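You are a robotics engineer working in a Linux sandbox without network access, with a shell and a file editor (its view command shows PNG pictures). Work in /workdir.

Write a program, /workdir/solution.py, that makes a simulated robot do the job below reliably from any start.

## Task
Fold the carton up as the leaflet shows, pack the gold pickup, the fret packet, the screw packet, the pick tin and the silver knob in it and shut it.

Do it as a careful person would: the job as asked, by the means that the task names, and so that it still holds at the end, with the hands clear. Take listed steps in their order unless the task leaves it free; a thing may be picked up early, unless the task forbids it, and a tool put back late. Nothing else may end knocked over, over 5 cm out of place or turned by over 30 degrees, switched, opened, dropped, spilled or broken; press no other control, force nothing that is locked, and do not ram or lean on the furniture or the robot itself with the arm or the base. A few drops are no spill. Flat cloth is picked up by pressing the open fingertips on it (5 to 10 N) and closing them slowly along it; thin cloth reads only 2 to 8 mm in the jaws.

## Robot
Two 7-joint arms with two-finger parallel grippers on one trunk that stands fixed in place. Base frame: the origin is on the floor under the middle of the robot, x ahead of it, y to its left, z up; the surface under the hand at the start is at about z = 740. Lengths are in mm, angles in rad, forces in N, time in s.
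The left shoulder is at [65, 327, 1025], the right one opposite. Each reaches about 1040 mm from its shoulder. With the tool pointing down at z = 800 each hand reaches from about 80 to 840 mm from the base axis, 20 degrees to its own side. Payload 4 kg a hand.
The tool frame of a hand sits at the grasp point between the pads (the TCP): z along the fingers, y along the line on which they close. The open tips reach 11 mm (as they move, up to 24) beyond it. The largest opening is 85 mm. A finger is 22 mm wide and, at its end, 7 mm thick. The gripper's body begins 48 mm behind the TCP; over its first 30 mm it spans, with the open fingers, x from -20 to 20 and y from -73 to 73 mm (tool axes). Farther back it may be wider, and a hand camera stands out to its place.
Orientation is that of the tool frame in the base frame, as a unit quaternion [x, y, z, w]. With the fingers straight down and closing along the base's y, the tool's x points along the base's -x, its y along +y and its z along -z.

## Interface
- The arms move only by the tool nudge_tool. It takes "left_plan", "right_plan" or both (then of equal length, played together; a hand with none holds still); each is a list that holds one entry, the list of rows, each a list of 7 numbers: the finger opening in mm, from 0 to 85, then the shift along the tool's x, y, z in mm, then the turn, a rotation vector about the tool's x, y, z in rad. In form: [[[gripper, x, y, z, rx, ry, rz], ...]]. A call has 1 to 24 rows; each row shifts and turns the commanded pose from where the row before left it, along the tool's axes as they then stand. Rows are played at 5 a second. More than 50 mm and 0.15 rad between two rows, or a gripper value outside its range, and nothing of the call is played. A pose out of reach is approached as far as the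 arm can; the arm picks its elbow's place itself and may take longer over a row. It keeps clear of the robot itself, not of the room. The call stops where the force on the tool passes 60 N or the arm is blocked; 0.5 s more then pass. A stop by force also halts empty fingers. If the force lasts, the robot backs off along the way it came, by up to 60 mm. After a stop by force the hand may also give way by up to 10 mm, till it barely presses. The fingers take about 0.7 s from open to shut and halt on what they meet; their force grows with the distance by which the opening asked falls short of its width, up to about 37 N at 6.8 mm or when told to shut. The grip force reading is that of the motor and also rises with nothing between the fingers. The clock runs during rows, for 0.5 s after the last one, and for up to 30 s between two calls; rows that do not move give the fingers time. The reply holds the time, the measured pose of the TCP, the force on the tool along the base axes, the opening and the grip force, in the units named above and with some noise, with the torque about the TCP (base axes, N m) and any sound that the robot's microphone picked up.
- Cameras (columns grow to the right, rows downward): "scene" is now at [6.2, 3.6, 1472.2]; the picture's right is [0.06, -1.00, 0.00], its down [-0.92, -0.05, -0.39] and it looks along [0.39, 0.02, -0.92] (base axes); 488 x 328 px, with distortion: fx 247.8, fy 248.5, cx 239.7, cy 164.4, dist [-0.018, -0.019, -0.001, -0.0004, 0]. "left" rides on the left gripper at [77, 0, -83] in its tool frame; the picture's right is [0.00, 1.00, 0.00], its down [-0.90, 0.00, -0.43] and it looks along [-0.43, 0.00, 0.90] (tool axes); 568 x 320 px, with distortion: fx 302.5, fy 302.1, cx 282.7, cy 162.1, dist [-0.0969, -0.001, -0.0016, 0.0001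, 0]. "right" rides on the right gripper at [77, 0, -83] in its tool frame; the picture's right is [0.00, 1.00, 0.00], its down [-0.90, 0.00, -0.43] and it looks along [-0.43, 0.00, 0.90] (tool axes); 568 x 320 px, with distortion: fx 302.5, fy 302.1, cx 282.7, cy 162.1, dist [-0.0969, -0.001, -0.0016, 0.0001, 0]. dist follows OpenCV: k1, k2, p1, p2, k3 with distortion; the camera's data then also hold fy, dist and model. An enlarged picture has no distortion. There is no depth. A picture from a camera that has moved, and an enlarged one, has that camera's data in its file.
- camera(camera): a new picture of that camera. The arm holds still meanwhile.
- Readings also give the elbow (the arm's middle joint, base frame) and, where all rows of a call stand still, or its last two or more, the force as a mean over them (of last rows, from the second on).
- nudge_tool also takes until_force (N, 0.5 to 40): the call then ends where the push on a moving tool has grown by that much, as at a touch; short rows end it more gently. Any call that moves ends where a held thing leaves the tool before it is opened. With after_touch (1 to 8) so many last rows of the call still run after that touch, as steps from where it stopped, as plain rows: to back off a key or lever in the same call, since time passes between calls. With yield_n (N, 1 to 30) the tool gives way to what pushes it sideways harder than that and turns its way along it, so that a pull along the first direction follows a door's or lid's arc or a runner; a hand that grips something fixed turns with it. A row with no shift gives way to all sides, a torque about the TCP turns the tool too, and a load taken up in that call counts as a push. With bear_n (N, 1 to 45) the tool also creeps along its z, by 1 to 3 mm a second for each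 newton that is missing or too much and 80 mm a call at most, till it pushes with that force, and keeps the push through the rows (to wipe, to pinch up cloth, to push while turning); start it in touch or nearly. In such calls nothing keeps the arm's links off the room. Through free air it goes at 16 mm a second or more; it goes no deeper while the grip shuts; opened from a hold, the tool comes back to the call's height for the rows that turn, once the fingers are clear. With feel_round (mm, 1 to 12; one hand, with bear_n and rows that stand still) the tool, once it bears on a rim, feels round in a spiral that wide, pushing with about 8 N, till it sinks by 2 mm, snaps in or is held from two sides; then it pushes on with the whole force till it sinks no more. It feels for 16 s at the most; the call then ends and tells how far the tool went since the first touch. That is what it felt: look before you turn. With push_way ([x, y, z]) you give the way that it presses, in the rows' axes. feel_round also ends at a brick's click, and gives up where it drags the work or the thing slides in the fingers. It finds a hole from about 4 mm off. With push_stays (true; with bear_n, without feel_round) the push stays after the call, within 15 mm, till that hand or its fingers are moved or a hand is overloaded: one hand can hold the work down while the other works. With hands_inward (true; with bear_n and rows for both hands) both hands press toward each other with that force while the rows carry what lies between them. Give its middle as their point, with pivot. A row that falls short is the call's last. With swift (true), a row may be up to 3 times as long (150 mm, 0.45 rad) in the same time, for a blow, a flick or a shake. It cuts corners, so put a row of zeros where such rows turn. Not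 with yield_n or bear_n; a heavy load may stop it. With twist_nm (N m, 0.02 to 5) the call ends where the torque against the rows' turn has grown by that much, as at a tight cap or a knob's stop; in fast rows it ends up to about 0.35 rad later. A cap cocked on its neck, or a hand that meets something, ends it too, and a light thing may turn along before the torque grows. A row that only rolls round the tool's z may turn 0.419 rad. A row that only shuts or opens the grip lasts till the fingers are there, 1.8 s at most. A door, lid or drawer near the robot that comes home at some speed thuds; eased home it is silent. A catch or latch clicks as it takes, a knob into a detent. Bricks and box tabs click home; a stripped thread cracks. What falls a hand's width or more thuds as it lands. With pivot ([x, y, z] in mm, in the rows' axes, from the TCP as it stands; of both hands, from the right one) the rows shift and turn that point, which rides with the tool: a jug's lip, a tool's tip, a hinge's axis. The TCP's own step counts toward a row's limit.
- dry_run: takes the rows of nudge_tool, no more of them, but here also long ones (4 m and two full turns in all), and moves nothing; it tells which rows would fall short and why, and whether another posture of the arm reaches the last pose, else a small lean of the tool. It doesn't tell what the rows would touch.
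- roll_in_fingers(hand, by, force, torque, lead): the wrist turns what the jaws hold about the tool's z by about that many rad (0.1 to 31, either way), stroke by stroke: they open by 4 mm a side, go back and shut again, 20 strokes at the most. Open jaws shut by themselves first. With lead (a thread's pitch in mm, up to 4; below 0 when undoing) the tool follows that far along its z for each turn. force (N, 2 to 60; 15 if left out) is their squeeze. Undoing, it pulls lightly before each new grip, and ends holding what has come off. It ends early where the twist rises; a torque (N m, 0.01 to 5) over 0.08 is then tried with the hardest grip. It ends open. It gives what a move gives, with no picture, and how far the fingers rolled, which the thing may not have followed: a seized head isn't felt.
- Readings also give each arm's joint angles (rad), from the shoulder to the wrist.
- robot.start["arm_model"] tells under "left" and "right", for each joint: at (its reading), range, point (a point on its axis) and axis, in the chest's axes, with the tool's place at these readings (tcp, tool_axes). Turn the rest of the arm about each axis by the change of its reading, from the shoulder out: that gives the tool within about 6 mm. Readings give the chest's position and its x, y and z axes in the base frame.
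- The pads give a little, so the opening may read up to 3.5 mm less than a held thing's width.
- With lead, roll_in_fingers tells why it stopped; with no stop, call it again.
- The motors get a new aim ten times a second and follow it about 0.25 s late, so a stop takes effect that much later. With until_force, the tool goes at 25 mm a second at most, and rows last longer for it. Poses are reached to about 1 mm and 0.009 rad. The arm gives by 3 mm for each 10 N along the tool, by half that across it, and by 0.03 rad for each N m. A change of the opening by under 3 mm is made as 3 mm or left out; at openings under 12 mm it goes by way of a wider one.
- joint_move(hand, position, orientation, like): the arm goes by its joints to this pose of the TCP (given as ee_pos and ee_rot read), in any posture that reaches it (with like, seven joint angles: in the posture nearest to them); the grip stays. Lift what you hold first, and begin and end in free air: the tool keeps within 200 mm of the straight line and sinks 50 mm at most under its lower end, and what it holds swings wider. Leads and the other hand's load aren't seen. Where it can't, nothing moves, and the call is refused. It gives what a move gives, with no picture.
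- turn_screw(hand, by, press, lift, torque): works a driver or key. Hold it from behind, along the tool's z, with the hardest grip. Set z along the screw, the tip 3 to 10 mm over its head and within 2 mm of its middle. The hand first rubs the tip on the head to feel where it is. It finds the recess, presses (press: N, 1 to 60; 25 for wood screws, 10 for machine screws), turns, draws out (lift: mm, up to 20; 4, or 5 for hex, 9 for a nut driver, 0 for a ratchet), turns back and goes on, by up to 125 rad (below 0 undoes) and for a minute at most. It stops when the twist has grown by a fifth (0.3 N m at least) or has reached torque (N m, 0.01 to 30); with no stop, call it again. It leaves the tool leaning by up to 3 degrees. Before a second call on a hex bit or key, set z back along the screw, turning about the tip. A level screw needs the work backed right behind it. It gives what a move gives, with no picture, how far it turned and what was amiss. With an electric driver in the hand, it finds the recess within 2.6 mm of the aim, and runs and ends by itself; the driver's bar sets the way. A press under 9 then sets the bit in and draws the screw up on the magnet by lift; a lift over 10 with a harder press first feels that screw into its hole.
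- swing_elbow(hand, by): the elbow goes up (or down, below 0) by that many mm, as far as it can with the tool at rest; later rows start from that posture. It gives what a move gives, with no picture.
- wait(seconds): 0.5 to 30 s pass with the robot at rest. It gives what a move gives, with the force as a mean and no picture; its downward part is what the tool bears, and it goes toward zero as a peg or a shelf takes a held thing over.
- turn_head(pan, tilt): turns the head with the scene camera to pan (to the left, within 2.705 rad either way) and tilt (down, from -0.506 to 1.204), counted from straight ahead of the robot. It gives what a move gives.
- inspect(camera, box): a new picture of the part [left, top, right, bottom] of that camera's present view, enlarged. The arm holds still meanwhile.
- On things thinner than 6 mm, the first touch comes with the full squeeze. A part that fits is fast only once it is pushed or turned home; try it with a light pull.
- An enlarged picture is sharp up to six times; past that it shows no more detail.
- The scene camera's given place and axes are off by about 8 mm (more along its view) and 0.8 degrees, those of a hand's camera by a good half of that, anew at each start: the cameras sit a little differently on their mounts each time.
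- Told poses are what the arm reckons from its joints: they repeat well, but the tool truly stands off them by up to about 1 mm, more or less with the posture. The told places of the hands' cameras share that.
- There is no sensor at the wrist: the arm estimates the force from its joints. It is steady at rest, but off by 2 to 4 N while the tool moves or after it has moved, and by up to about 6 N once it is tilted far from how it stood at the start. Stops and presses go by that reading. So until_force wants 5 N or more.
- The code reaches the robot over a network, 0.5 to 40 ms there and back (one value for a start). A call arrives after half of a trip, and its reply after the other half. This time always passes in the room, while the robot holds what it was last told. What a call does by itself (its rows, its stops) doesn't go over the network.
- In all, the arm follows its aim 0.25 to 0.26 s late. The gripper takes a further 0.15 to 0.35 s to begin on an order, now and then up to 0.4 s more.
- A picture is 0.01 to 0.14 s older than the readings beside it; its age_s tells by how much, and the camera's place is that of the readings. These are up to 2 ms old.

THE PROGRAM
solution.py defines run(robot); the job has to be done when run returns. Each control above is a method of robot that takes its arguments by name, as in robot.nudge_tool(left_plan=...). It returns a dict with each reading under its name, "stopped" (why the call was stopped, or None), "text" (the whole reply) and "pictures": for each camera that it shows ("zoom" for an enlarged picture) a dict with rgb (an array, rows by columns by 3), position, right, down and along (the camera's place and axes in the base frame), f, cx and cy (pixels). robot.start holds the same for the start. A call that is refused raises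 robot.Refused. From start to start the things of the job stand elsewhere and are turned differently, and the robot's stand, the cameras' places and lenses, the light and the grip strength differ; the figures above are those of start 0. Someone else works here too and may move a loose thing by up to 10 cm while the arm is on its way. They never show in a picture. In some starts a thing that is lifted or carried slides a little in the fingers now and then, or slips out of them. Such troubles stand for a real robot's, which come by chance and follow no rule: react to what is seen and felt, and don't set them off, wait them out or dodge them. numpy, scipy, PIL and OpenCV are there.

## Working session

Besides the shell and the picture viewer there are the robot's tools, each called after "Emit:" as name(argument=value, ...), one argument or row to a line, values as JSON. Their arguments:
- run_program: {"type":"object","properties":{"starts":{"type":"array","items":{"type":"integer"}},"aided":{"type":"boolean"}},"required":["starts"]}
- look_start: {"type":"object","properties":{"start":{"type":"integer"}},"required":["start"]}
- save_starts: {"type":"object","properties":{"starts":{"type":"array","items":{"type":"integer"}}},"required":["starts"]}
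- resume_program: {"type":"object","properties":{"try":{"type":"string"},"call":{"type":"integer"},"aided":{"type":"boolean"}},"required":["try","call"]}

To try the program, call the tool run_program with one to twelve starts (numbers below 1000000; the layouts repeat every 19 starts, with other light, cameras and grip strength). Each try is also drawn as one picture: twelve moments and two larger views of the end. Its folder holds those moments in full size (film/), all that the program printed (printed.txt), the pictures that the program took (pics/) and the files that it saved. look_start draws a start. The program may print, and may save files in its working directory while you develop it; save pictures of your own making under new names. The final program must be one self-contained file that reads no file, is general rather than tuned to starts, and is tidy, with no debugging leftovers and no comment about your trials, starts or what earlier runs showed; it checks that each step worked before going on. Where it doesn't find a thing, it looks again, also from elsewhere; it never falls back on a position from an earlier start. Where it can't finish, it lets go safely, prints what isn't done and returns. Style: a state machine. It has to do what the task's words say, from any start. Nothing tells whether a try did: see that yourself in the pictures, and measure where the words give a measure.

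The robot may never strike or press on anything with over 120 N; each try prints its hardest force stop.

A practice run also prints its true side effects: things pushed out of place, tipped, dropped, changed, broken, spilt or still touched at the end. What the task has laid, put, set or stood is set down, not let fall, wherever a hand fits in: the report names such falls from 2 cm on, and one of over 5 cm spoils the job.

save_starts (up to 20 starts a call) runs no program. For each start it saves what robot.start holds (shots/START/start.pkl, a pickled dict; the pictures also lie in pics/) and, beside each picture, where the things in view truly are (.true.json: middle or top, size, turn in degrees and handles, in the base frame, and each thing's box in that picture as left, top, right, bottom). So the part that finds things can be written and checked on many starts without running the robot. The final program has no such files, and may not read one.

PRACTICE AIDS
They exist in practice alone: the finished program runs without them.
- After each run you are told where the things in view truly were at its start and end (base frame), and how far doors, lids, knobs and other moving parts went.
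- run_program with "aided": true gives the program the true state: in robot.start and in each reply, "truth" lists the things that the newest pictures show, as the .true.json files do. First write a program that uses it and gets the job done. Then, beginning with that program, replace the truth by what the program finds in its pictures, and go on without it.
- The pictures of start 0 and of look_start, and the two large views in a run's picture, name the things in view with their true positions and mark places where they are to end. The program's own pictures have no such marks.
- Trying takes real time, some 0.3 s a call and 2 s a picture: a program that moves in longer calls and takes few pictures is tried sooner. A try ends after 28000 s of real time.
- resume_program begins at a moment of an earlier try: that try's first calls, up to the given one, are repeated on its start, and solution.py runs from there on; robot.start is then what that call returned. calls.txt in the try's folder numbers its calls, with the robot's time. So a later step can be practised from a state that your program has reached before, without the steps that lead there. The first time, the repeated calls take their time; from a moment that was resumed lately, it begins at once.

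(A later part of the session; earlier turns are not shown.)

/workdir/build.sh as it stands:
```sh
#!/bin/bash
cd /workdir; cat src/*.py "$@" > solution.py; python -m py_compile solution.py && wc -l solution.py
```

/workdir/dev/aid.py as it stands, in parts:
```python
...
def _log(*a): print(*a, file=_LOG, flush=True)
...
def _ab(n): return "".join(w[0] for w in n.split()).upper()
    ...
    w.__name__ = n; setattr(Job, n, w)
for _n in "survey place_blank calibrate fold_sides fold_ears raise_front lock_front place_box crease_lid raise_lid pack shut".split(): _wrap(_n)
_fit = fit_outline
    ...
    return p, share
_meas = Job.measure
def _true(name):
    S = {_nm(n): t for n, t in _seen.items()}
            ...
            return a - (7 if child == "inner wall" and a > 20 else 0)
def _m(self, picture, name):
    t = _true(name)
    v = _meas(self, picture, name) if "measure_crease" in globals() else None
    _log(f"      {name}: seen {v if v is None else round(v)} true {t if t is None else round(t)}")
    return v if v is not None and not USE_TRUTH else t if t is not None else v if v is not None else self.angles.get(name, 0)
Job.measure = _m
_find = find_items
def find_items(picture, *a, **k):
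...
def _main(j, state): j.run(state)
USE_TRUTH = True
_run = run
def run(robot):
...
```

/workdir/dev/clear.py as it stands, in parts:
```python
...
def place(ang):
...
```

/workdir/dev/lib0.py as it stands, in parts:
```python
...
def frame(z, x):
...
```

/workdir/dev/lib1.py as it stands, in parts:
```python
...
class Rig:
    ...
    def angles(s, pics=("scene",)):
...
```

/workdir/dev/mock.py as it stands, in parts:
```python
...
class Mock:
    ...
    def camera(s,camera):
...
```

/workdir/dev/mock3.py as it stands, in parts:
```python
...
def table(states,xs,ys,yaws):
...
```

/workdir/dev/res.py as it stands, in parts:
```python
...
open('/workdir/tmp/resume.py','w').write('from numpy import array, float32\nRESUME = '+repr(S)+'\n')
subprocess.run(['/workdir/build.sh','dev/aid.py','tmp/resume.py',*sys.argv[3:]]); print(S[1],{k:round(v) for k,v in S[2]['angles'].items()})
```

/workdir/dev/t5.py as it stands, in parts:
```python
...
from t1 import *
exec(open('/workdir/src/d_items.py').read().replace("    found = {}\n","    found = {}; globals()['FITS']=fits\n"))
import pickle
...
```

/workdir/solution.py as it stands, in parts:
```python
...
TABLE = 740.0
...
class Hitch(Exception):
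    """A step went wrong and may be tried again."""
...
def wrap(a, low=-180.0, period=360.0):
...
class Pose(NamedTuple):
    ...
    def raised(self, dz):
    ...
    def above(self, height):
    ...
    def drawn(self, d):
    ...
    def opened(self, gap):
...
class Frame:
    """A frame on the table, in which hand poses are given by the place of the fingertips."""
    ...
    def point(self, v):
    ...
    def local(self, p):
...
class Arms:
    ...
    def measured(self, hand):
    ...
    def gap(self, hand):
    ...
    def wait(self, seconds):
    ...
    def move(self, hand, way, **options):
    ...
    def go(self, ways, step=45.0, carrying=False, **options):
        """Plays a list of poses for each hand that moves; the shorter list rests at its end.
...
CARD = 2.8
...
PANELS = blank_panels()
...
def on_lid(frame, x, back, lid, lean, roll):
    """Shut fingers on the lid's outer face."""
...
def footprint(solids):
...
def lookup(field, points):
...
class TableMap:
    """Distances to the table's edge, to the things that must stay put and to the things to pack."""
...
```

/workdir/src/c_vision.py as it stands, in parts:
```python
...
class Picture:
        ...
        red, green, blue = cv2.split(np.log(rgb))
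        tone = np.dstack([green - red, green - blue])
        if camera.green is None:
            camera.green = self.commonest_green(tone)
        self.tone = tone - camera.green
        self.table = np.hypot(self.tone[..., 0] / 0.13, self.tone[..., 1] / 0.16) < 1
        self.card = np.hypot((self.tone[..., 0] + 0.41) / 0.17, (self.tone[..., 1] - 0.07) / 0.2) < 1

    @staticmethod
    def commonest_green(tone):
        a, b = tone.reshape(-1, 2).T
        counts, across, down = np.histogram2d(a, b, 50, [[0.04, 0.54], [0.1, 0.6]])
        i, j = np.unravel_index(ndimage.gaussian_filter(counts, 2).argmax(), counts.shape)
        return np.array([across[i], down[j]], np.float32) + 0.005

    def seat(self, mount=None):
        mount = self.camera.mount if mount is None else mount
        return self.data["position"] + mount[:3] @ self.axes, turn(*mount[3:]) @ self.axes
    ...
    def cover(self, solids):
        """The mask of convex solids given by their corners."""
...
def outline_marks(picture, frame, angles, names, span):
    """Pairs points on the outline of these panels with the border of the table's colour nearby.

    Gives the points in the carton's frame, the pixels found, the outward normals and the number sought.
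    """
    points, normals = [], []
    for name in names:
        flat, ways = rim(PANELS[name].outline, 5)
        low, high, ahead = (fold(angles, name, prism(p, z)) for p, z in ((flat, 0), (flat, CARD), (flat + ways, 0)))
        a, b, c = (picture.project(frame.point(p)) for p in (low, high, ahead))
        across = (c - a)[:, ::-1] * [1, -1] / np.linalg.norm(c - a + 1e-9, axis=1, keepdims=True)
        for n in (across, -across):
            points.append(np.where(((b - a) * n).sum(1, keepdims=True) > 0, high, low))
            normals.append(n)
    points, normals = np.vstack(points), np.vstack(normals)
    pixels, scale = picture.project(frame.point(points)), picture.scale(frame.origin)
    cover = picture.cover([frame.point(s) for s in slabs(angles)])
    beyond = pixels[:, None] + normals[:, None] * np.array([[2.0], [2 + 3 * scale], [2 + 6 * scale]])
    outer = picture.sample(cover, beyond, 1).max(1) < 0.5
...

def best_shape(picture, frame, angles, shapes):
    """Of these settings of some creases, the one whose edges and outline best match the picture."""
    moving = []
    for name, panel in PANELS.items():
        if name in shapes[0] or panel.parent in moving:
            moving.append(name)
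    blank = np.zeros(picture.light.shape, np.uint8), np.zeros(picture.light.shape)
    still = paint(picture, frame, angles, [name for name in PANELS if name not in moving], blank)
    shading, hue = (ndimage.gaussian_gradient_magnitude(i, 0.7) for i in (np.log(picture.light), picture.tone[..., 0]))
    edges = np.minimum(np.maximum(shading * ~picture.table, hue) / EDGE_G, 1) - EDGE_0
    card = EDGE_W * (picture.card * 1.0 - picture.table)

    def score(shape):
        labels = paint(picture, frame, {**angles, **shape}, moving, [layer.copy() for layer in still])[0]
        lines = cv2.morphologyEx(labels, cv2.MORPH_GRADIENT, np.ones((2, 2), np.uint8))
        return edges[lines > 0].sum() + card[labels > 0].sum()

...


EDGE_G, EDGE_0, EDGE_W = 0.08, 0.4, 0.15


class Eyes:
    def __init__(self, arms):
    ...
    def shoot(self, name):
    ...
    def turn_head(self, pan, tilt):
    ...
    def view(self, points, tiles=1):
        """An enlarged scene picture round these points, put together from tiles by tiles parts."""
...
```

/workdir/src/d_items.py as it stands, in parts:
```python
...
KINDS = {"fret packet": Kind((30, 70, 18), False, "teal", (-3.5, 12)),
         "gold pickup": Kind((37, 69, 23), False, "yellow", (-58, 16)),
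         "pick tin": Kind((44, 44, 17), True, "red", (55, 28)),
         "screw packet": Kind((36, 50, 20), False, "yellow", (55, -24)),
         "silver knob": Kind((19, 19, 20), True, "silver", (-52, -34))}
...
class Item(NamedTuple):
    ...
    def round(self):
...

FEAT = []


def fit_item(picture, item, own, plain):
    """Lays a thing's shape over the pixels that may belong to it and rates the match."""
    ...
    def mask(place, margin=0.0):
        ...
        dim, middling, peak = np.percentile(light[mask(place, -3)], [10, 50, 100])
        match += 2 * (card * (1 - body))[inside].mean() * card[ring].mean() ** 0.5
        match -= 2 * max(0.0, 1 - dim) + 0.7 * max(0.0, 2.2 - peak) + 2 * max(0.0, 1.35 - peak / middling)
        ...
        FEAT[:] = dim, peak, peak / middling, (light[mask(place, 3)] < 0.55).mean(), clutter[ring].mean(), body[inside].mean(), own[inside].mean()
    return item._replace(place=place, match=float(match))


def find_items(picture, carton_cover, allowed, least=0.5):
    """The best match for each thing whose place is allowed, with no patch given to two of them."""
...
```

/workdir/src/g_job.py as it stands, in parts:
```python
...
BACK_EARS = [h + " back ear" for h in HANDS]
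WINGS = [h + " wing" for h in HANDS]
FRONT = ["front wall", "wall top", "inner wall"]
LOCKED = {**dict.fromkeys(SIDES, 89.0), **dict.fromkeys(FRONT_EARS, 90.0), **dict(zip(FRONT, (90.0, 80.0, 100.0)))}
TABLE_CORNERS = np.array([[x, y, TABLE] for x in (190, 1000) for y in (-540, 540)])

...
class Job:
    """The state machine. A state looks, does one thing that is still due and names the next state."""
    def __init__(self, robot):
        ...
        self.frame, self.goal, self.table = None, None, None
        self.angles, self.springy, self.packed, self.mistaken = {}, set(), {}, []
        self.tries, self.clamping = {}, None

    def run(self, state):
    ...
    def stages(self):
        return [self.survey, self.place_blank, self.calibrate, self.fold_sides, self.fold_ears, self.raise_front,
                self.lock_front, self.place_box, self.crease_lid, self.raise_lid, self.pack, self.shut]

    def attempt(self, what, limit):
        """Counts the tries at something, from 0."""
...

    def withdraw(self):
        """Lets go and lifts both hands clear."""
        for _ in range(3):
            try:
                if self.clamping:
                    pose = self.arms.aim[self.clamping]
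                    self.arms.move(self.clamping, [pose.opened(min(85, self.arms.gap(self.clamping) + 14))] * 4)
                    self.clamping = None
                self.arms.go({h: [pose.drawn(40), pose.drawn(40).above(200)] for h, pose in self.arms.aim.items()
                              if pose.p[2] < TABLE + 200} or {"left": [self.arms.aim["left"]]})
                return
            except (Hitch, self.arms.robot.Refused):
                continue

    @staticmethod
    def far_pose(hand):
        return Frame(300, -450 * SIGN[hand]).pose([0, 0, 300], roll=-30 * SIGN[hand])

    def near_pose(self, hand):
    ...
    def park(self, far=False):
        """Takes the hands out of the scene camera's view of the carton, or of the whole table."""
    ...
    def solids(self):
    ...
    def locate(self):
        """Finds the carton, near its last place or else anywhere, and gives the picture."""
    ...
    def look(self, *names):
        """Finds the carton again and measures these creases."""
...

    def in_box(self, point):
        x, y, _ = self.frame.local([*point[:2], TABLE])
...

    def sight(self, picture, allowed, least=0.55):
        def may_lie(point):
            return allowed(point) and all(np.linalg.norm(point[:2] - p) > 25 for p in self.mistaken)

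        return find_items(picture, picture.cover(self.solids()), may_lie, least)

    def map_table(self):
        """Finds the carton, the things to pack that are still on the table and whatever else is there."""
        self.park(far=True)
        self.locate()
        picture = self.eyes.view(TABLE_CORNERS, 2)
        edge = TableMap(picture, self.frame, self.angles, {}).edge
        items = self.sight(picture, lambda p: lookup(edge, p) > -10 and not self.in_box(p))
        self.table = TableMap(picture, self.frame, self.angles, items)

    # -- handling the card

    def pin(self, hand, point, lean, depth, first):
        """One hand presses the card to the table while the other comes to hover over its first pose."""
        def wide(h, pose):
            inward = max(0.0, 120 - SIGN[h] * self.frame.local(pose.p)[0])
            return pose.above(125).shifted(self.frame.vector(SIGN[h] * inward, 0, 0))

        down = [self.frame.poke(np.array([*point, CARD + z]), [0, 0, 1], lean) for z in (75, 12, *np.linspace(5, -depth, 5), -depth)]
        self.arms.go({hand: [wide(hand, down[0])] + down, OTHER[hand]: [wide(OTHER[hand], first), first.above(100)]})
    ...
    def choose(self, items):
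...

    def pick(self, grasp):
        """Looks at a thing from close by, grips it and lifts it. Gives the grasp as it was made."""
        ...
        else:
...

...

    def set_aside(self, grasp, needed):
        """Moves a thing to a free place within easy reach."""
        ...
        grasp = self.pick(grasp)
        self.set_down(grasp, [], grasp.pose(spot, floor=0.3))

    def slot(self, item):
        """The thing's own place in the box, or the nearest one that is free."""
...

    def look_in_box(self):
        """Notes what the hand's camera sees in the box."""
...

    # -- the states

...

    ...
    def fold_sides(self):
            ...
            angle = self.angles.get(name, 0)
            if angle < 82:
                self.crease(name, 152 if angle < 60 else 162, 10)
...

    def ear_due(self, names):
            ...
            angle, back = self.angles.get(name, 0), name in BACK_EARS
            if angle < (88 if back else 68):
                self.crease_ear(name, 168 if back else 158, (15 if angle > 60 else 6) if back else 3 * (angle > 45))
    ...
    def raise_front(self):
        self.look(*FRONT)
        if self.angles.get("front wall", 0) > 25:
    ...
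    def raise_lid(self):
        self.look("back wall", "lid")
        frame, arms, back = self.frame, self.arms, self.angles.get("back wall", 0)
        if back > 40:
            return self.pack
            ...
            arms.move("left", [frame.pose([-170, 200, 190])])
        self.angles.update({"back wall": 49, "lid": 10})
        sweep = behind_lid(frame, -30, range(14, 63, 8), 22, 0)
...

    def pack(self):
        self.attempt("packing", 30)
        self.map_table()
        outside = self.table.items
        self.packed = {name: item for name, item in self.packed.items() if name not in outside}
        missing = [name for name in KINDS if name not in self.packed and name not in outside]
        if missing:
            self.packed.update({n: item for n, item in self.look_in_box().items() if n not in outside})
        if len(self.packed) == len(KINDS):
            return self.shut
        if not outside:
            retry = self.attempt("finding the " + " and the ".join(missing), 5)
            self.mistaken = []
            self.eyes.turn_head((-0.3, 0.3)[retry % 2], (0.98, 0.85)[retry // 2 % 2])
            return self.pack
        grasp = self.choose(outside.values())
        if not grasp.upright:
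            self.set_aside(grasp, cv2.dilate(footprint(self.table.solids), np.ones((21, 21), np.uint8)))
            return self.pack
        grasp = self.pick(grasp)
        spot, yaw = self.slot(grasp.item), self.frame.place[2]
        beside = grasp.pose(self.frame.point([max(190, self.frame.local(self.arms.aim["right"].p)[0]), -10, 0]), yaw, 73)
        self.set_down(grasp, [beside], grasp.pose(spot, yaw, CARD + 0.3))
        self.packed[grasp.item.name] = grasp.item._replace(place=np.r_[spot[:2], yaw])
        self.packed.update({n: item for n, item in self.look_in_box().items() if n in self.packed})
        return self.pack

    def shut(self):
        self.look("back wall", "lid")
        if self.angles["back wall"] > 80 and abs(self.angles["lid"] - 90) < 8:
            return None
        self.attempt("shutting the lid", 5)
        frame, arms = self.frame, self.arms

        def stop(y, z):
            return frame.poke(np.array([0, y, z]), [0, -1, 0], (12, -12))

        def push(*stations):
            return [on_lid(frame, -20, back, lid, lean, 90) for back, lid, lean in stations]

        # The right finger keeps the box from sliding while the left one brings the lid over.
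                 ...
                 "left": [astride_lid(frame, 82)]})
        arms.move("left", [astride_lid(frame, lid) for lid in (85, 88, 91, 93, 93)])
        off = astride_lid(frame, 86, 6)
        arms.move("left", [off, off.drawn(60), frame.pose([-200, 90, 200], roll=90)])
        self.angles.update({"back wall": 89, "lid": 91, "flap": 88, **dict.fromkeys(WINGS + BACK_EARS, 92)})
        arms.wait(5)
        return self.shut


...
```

View /workdir/tmp/m.png

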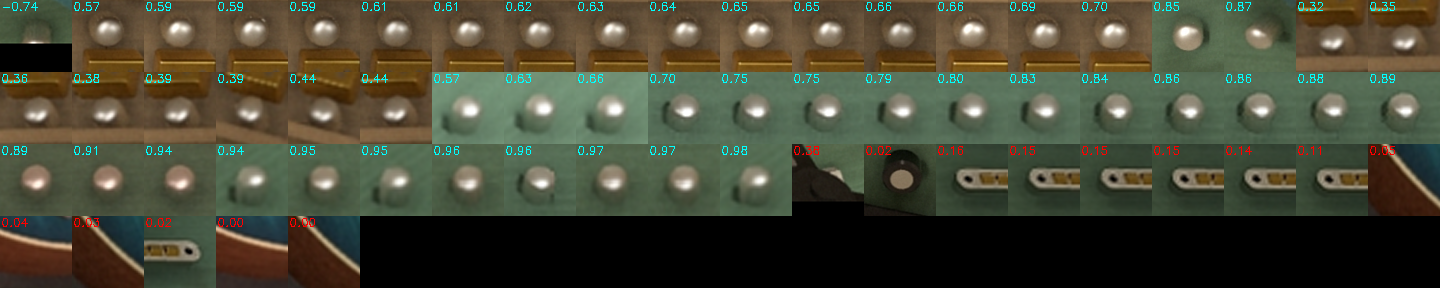

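```bash
cd /workdir; python - <<'E'
import re
def sub(p,a,b,n=1):
    s=open(p).read(); assert s.count(a)>=1,(p,a); open(p,'w').write(s.replace(a,b))
def between(p,a,b,new):
    s=open(p).read(); i=s.index(a); j=s.index(b,i); open(p,'w').write(s[:i]+new+s[j:])
p='src/d_items.py'
sub(p,"FEAT = []\n\n\n","")
between(p,"        match += 2 * (card * (1 - body))","    return item._replace(place=place, match=float(match))",'''        match += 0.1 + 2 * (card * (1 - body))[inside].mean() * card[ring].mean() ** 0.5
        match -= 2 * max(0.0, 1 - dim) + 0.7 * max(0.0, 2 - peak) + 2 * max(0.0, 1.35 - peak / middling)
        match -= 3 * (light[mask(place, 3)] < 0.55).mean()
''')
p='src/c_vision.py'
sub(p,"/ EDGE_G, 1) - EDGE_0","/ 0.07, 1) - 0.3"); sub(p,"card = EDGE_W *","card = 0.2 *"); sub(p,"EDGE_G, EDGE_0, EDGE_W = 0.08, 0.4, 0.15\n\n\n","")
p='src/g_job.py'
sub(p,'''TABLE_CORNERS =''','''
# The ways in which a panel, with those that hang on it, may stand when nothing holds it.
SHAPES = {name: [{name: a} for a in (0, 15, 30, 38, 46, 54, *range(62, 113, 2))] for name in PANELS}
SHAPES["front wall"] = [dict(zip(FRONT, shape)) for shape in (
    (0, 0, 0), (0, 20, 0), (90, 80, 100), *((a, *b) for a in range(12, 67, 3) for b in ((27, 6), (52, 45), (33, 70))))]
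SHAPES["back wall"] = ([{"back wall": a, "lid": b, "flap": 48} for a in range(0, 64, 4) for b in range(0, 61, 10)]
                       + [{"back wall": a, "lid": b, "flap": 88} for a in (82, 86, 89) for b in range(68, 99, 2)])

TABLE_CORNERS =''')
sub(p,'''        self.angles, self.springy, self.packed, self.mistaken = {}, set(), {}, []
        self.tries, self.clamping = {}, None
''','''        self.angles, self.springy, self.packed, self.glimpsed = {}, set(), {}, {}
        self.tries, self.clamping, self.holding = {}, None, None
''')
between(p,'''    def withdraw(self):''','''    @staticmethod
    def far_pose''','''    def withdraw(self):
        """Puts back what is held, lets go and lifts both hands clear."""
        for _ in range(4):
            try:
                grasp, self.holding = self.holding, None
                if grasp and self.holds(grasp):
                    self.set_down(grasp, [self.arms.aim["right"].above(100)], grasp.pose(floor=0.3))
                if self.clamping:
                    pose = self.arms.aim[self.clamping]
                    self.arms.move(self.clamping, [pose.opened(min(85, self.arms.gap(self.clamping) + 14))] * 4)
                    self.clamping = None
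                self.arms.go({h: [pose.drawn(40), pose.drawn(40).above(200)] for h, pose in self.arms.aim.items()
                              if pose.p[2] < TABLE + 200} or {"left": [self.arms.aim["left"]]})
                return
            except (Hitch, self.arms.robot.Refused):
                continue

''')
between(p,'''        for name in names:
            if name in self.springy:''','''    def in_box''','''        for name in names:
            if name in self.springy:
                self.angles.update(best_shape(picture, self.frame, self.angles, SHAPES[name]))

''')
between(p,'''    def sight(self''','''    # -- handling the card''','''    def sight(self, picture, allowed, least=0.55):
        return find_items(picture, picture.cover(self.solids()), allowed, least)

    def map_table(self):
        """Finds the carton, the things to pack that are still on the table and whatever else is there."""
        self.park(far=True)
        self.locate()
        picture = self.eyes.view(TABLE_CORNERS, 2)
        self.table = TableMap(picture, self.frame, self.angles, {})
        items = {**self.glimpsed, **self.sight(picture, self.on_table)}
        self.table = TableMap(picture, self.frame, self.angles, {n: items[n] for n in items if n not in self.packed})

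    def on_table(self, point):
        return lookup(self.table.edge, point) > -10 and not self.in_box(point)

    def scan_table(self, names):
        """Looks for things from elsewhere, with the hand's camera."""
        for x, y, roll in ((330, -330, -20), (330, -60, 0), (470, -150, -90), (450, 60, -45)):
            if not all(name in self.glimpsed for name in names):
                self.arms.move("right", [Frame(x, y).pose([0, 0, 330], roll=roll, gap=85)] * 2)
                seen = self.sight(self.eyes.shoot("right"), self.on_table)
                self.glimpsed.update({name: seen[name] for name in names if name in seen})

''')
between(p,'''    def pick(self, grasp):''','''    def set_aside(''','''    def close_look(self, grasp):
        """The thing as the hand's camera sees it, from a second side too in case of glare."""
        item, hover = grasp.item, grasp.pose().raised(80).opened(85)
        aside = grasp.pose(yaw=grasp.yaw + (90 if grasp.yaw < -185 else -90)).above(260).opened(85)
        for way in ([hover.above(260), hover], [hover.above(260), aside]):
            self.arms.move("right", way)
            seen = self.sight(self.eyes.shoot("right"), lambda p: np.linalg.norm(p[:2] - item.place[:2]) < 30)
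            if item.name in seen:
                self.arms.move("right", [way[0], hover] if way[1] is aside else [hover])
                return seen[item.name]
        raise Hitch(f"the {item.name} is no longer where it was seen")

    def pick(self, grasp):
        """Looks at a thing from close by, grips it and lifts it. Gives the grasp as it was made."""
        name, arms = grasp.item.name, self.arms
        self.attempt("taking the " + name, 10)
        self.glimpsed.pop(name, None)
        seen = self.close_look(grasp)
        swing = wrap(seen.place[2] - grasp.item.place[2], -90, 180) if not seen.round else 0
        if abs(swing) > 15 or seen.size != grasp.item.size:
            grasp = self.choose([seen])
        else:
            grasp = grasp._replace(item=seen, yaw=grasp.yaw + swing)
        pose = grasp.pose()
        arms.move("right", [pose.raised(80), pose.raised(45), pose.raised(32)])
        if arms.move("right", [pose, pose], step=10, until_force=9) and arms.measured("right").p[2] > pose.p[2] + 5:
            raise Hitch(f"a finger met something beside the {name}")
        self.clamping = "right"
        arms.move("right", [pose.opened(grasp.width - 9)] * 5)
        self.check_hold(grasp)
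        self.holding = grasp
        arms.move("right", [arms.aim["right"].raised(dz) for dz in (15, 60)], carrying=True)
        return grasp

    def holds(self, grasp):
        return -4.5 < self.arms.gap("right") - grasp.width < 5

    def check_hold(self, grasp):
        if not self.holds(grasp):
            raise Hitch(f"the {grasp.item.name} isn't in the jaws")

    def set_down(self, grasp, via, pose):
        """Carries the held thing over these poses to its place and lets go once it rests there."""
        arms, squeeze = self.arms, grasp.width - 9
        arms.move("right", [p.opened(squeeze) for p in (*via, pose.raised(62))], carrying=True)
        self.check_hold(grasp)
        arms.move("right", [pose.opened(squeeze)] * 2, step=12, carrying=True, until_force=8)
        self.check_hold(grasp)
        if arms.measured("right").p[2] > pose.p[2] + 30:
            raise Hitch(f"the {grasp.item.name} met something on its way down")
        self.holding = None
        rest = arms.aim["right"].opened(min(85, grasp.width + 7))
        arms.move("right", [rest] * 4 + [rest.raised(25), rest.raised(110)])
        self.clamping = None

    def over_lid(self, pose):
        """The poses that lift a carried thing over the raised lid, if it isn't to the box's right on its way there."""
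        now = self.arms.aim["right"]
        behind = self.angles.get("back wall") and min(self.frame.local([now.p, pose.p])[:, 0]) < 140
        return [now.above(240), pose.above(240)] if behind else []

''')
sub(p,"self.set_down(grasp, [], grasp.pose(spot, floor=0.3))","pose = grasp.pose(spot, floor=0.3)\n        self.set_down(grasp, self.over_lid(pose), pose)")
between(p,'''    def look_in_box(self):''','''    # -- the states''','''    def look_in_box(self, names):
        """Notes what the hand's camera sees in the box, from more sides while any of these things is unseen."""
        seen = {}
        if not self.in_box(self.arms.aim["right"].p):
            self.arms.move("right", [self.frame.pose([220, -25, 220], gap=85)])
        for x, y, roll in ((0, -25, 0), (45, -35, -25), (-35, -55, 0)):
            self.arms.move("right", [self.frame.pose([x, y, 150], roll=roll, gap=85)] * 2)
            seen = {**self.sight(self.eyes.shoot("right"), self.in_box, 0.45), **seen}
            if all(name in seen for name in names):
                break
        self.packed.update({name: seen[name] for name in names if name in seen})
        return [name for name in names if name not in seen]

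''')
sub(p,"if angle < 82:","if angle < 68:"); sub(p,"(88 if back else 68)","(88 if back else 62)")
sub(p,"self.look(*FRONT)",'self.look("front wall")'); sub(p,'self.look("back wall", "lid")','self.look("back wall")')
sub(p,"if back > 40:","if back > 34:"); sub(p,'self.angles.update({"back wall": 49, "lid": 10})','self.angles.update({"back wall": 45, "lid": 0})')
between(p,'''    def pack(self):''','''        frame, arms = self.frame, self.arms

        def stop''','''    def pack(self):
        self.attempt("packing", 40)
        self.map_table()
        if not self.table.items:
            return self.check_packing
        grasp = self.choose(self.table.items.values())
        if not grasp.upright:
            self.set_aside(grasp, cv2.dilate(footprint(self.table.solids), np.ones((21, 21), np.uint8)))
            return self.pack
        grasp = self.pick(grasp)
        name, spot, yaw = grasp.item.name, self.slot(grasp.item), self.frame.place[2]
        beside = grasp.pose(self.frame.point([max(190, self.frame.local(self.arms.aim["right"].p)[0]), -10, 0]), yaw, 65)
        self.set_down(grasp, self.over_lid(beside) + [beside], grasp.pose(spot, yaw, CARD + 0.3))
        self.packed[name] = grasp.item._replace(place=np.r_[spot[:2], yaw])
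        self.look_in_box([name])
        return self.pack

    def check_packing(self):
        """Whatever isn't seen in the box is sought on the table again."""
        unseen = self.look_in_box(list(KINDS))
        if unseen:
            retry = self.attempt("finding the " + " and the ".join(unseen), 3)
            self.scan_table(unseen)
            self.packed = {name: item for name, item in self.packed.items() if name not in self.glimpsed}
            if len(self.packed) < len(KINDS):
                self.eyes.turn_head((-0.25, 0.0, 0.25)[retry], 0.9)
                return self.pack
        return self.shut

    def shut(self):
        self.look("back wall")
        back, lid = self.angles["back wall"], self.angles["lid"]
        if back > 84 and back + lid > 176:
            return None
        self.attempt("shutting the lid", 6)
        if back > 80:
            self.arms.move("left", [on_lid(self.frame, -20, 90, a, 0, 90) for a in (50, lid - 10, lid, 88, 93, 93, 50)], step=15)
        else:
            self.tuck_lid()
        self.arms.wait(8)
        return self.shut

    def tuck_lid(self):
''')
sub(p,'''        self.angles.update({"back wall": 89, "lid": 91, "flap": 88, **dict.fromkeys(WINGS + BACK_EARS, 92)})
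        arms.wait(5)
        return self.shut
''','''        self.angles.update({"back wall": 89, "lid": 91, "flap": 88, **dict.fromkeys(WINGS + BACK_EARS, 94)})
''')
sub(p,"for lid in (85, 88, 91, 93, 93)","for lid in (85, 88, 90, 91, 91)")
sub(p,"self.raise_lid, self.pack, self.shut]","self.raise_lid, self.pack,\n                self.check_packing, self.shut]")
p='dev/aid.py'
sub(p,"raise_lid pack shut","raise_lid pack check_packing shut")
sub(p,"_meas = Job.measure\n","_best = best_shape\n")
between(p,"def _m(self, picture, name):","_find = find_items",'''def best_shape(picture, frame, angles, shapes):
    v = _best(picture, frame, angles, shapes); t = {n: _true(n) if "carton" in _T else None for n in v}
    _log("      " + " ".join(f"{_ab(n)} {v[n]}/{t[n] if t[n] is None else round(t[n])}" for n in v), "BAD" if any(t[n] is not None and abs(v[n] - t[n]) > (7 if n not in FRONT[1:] + ["flap"] else 25) for n in v) else "")
    return v
''')
sub(p,"USE_TRUTH = True\n","")
E
./build.sh dev/aid.py && python -m pyflakes solution.py 2>/dev/null | head
```

```text
1787 solution.py
```

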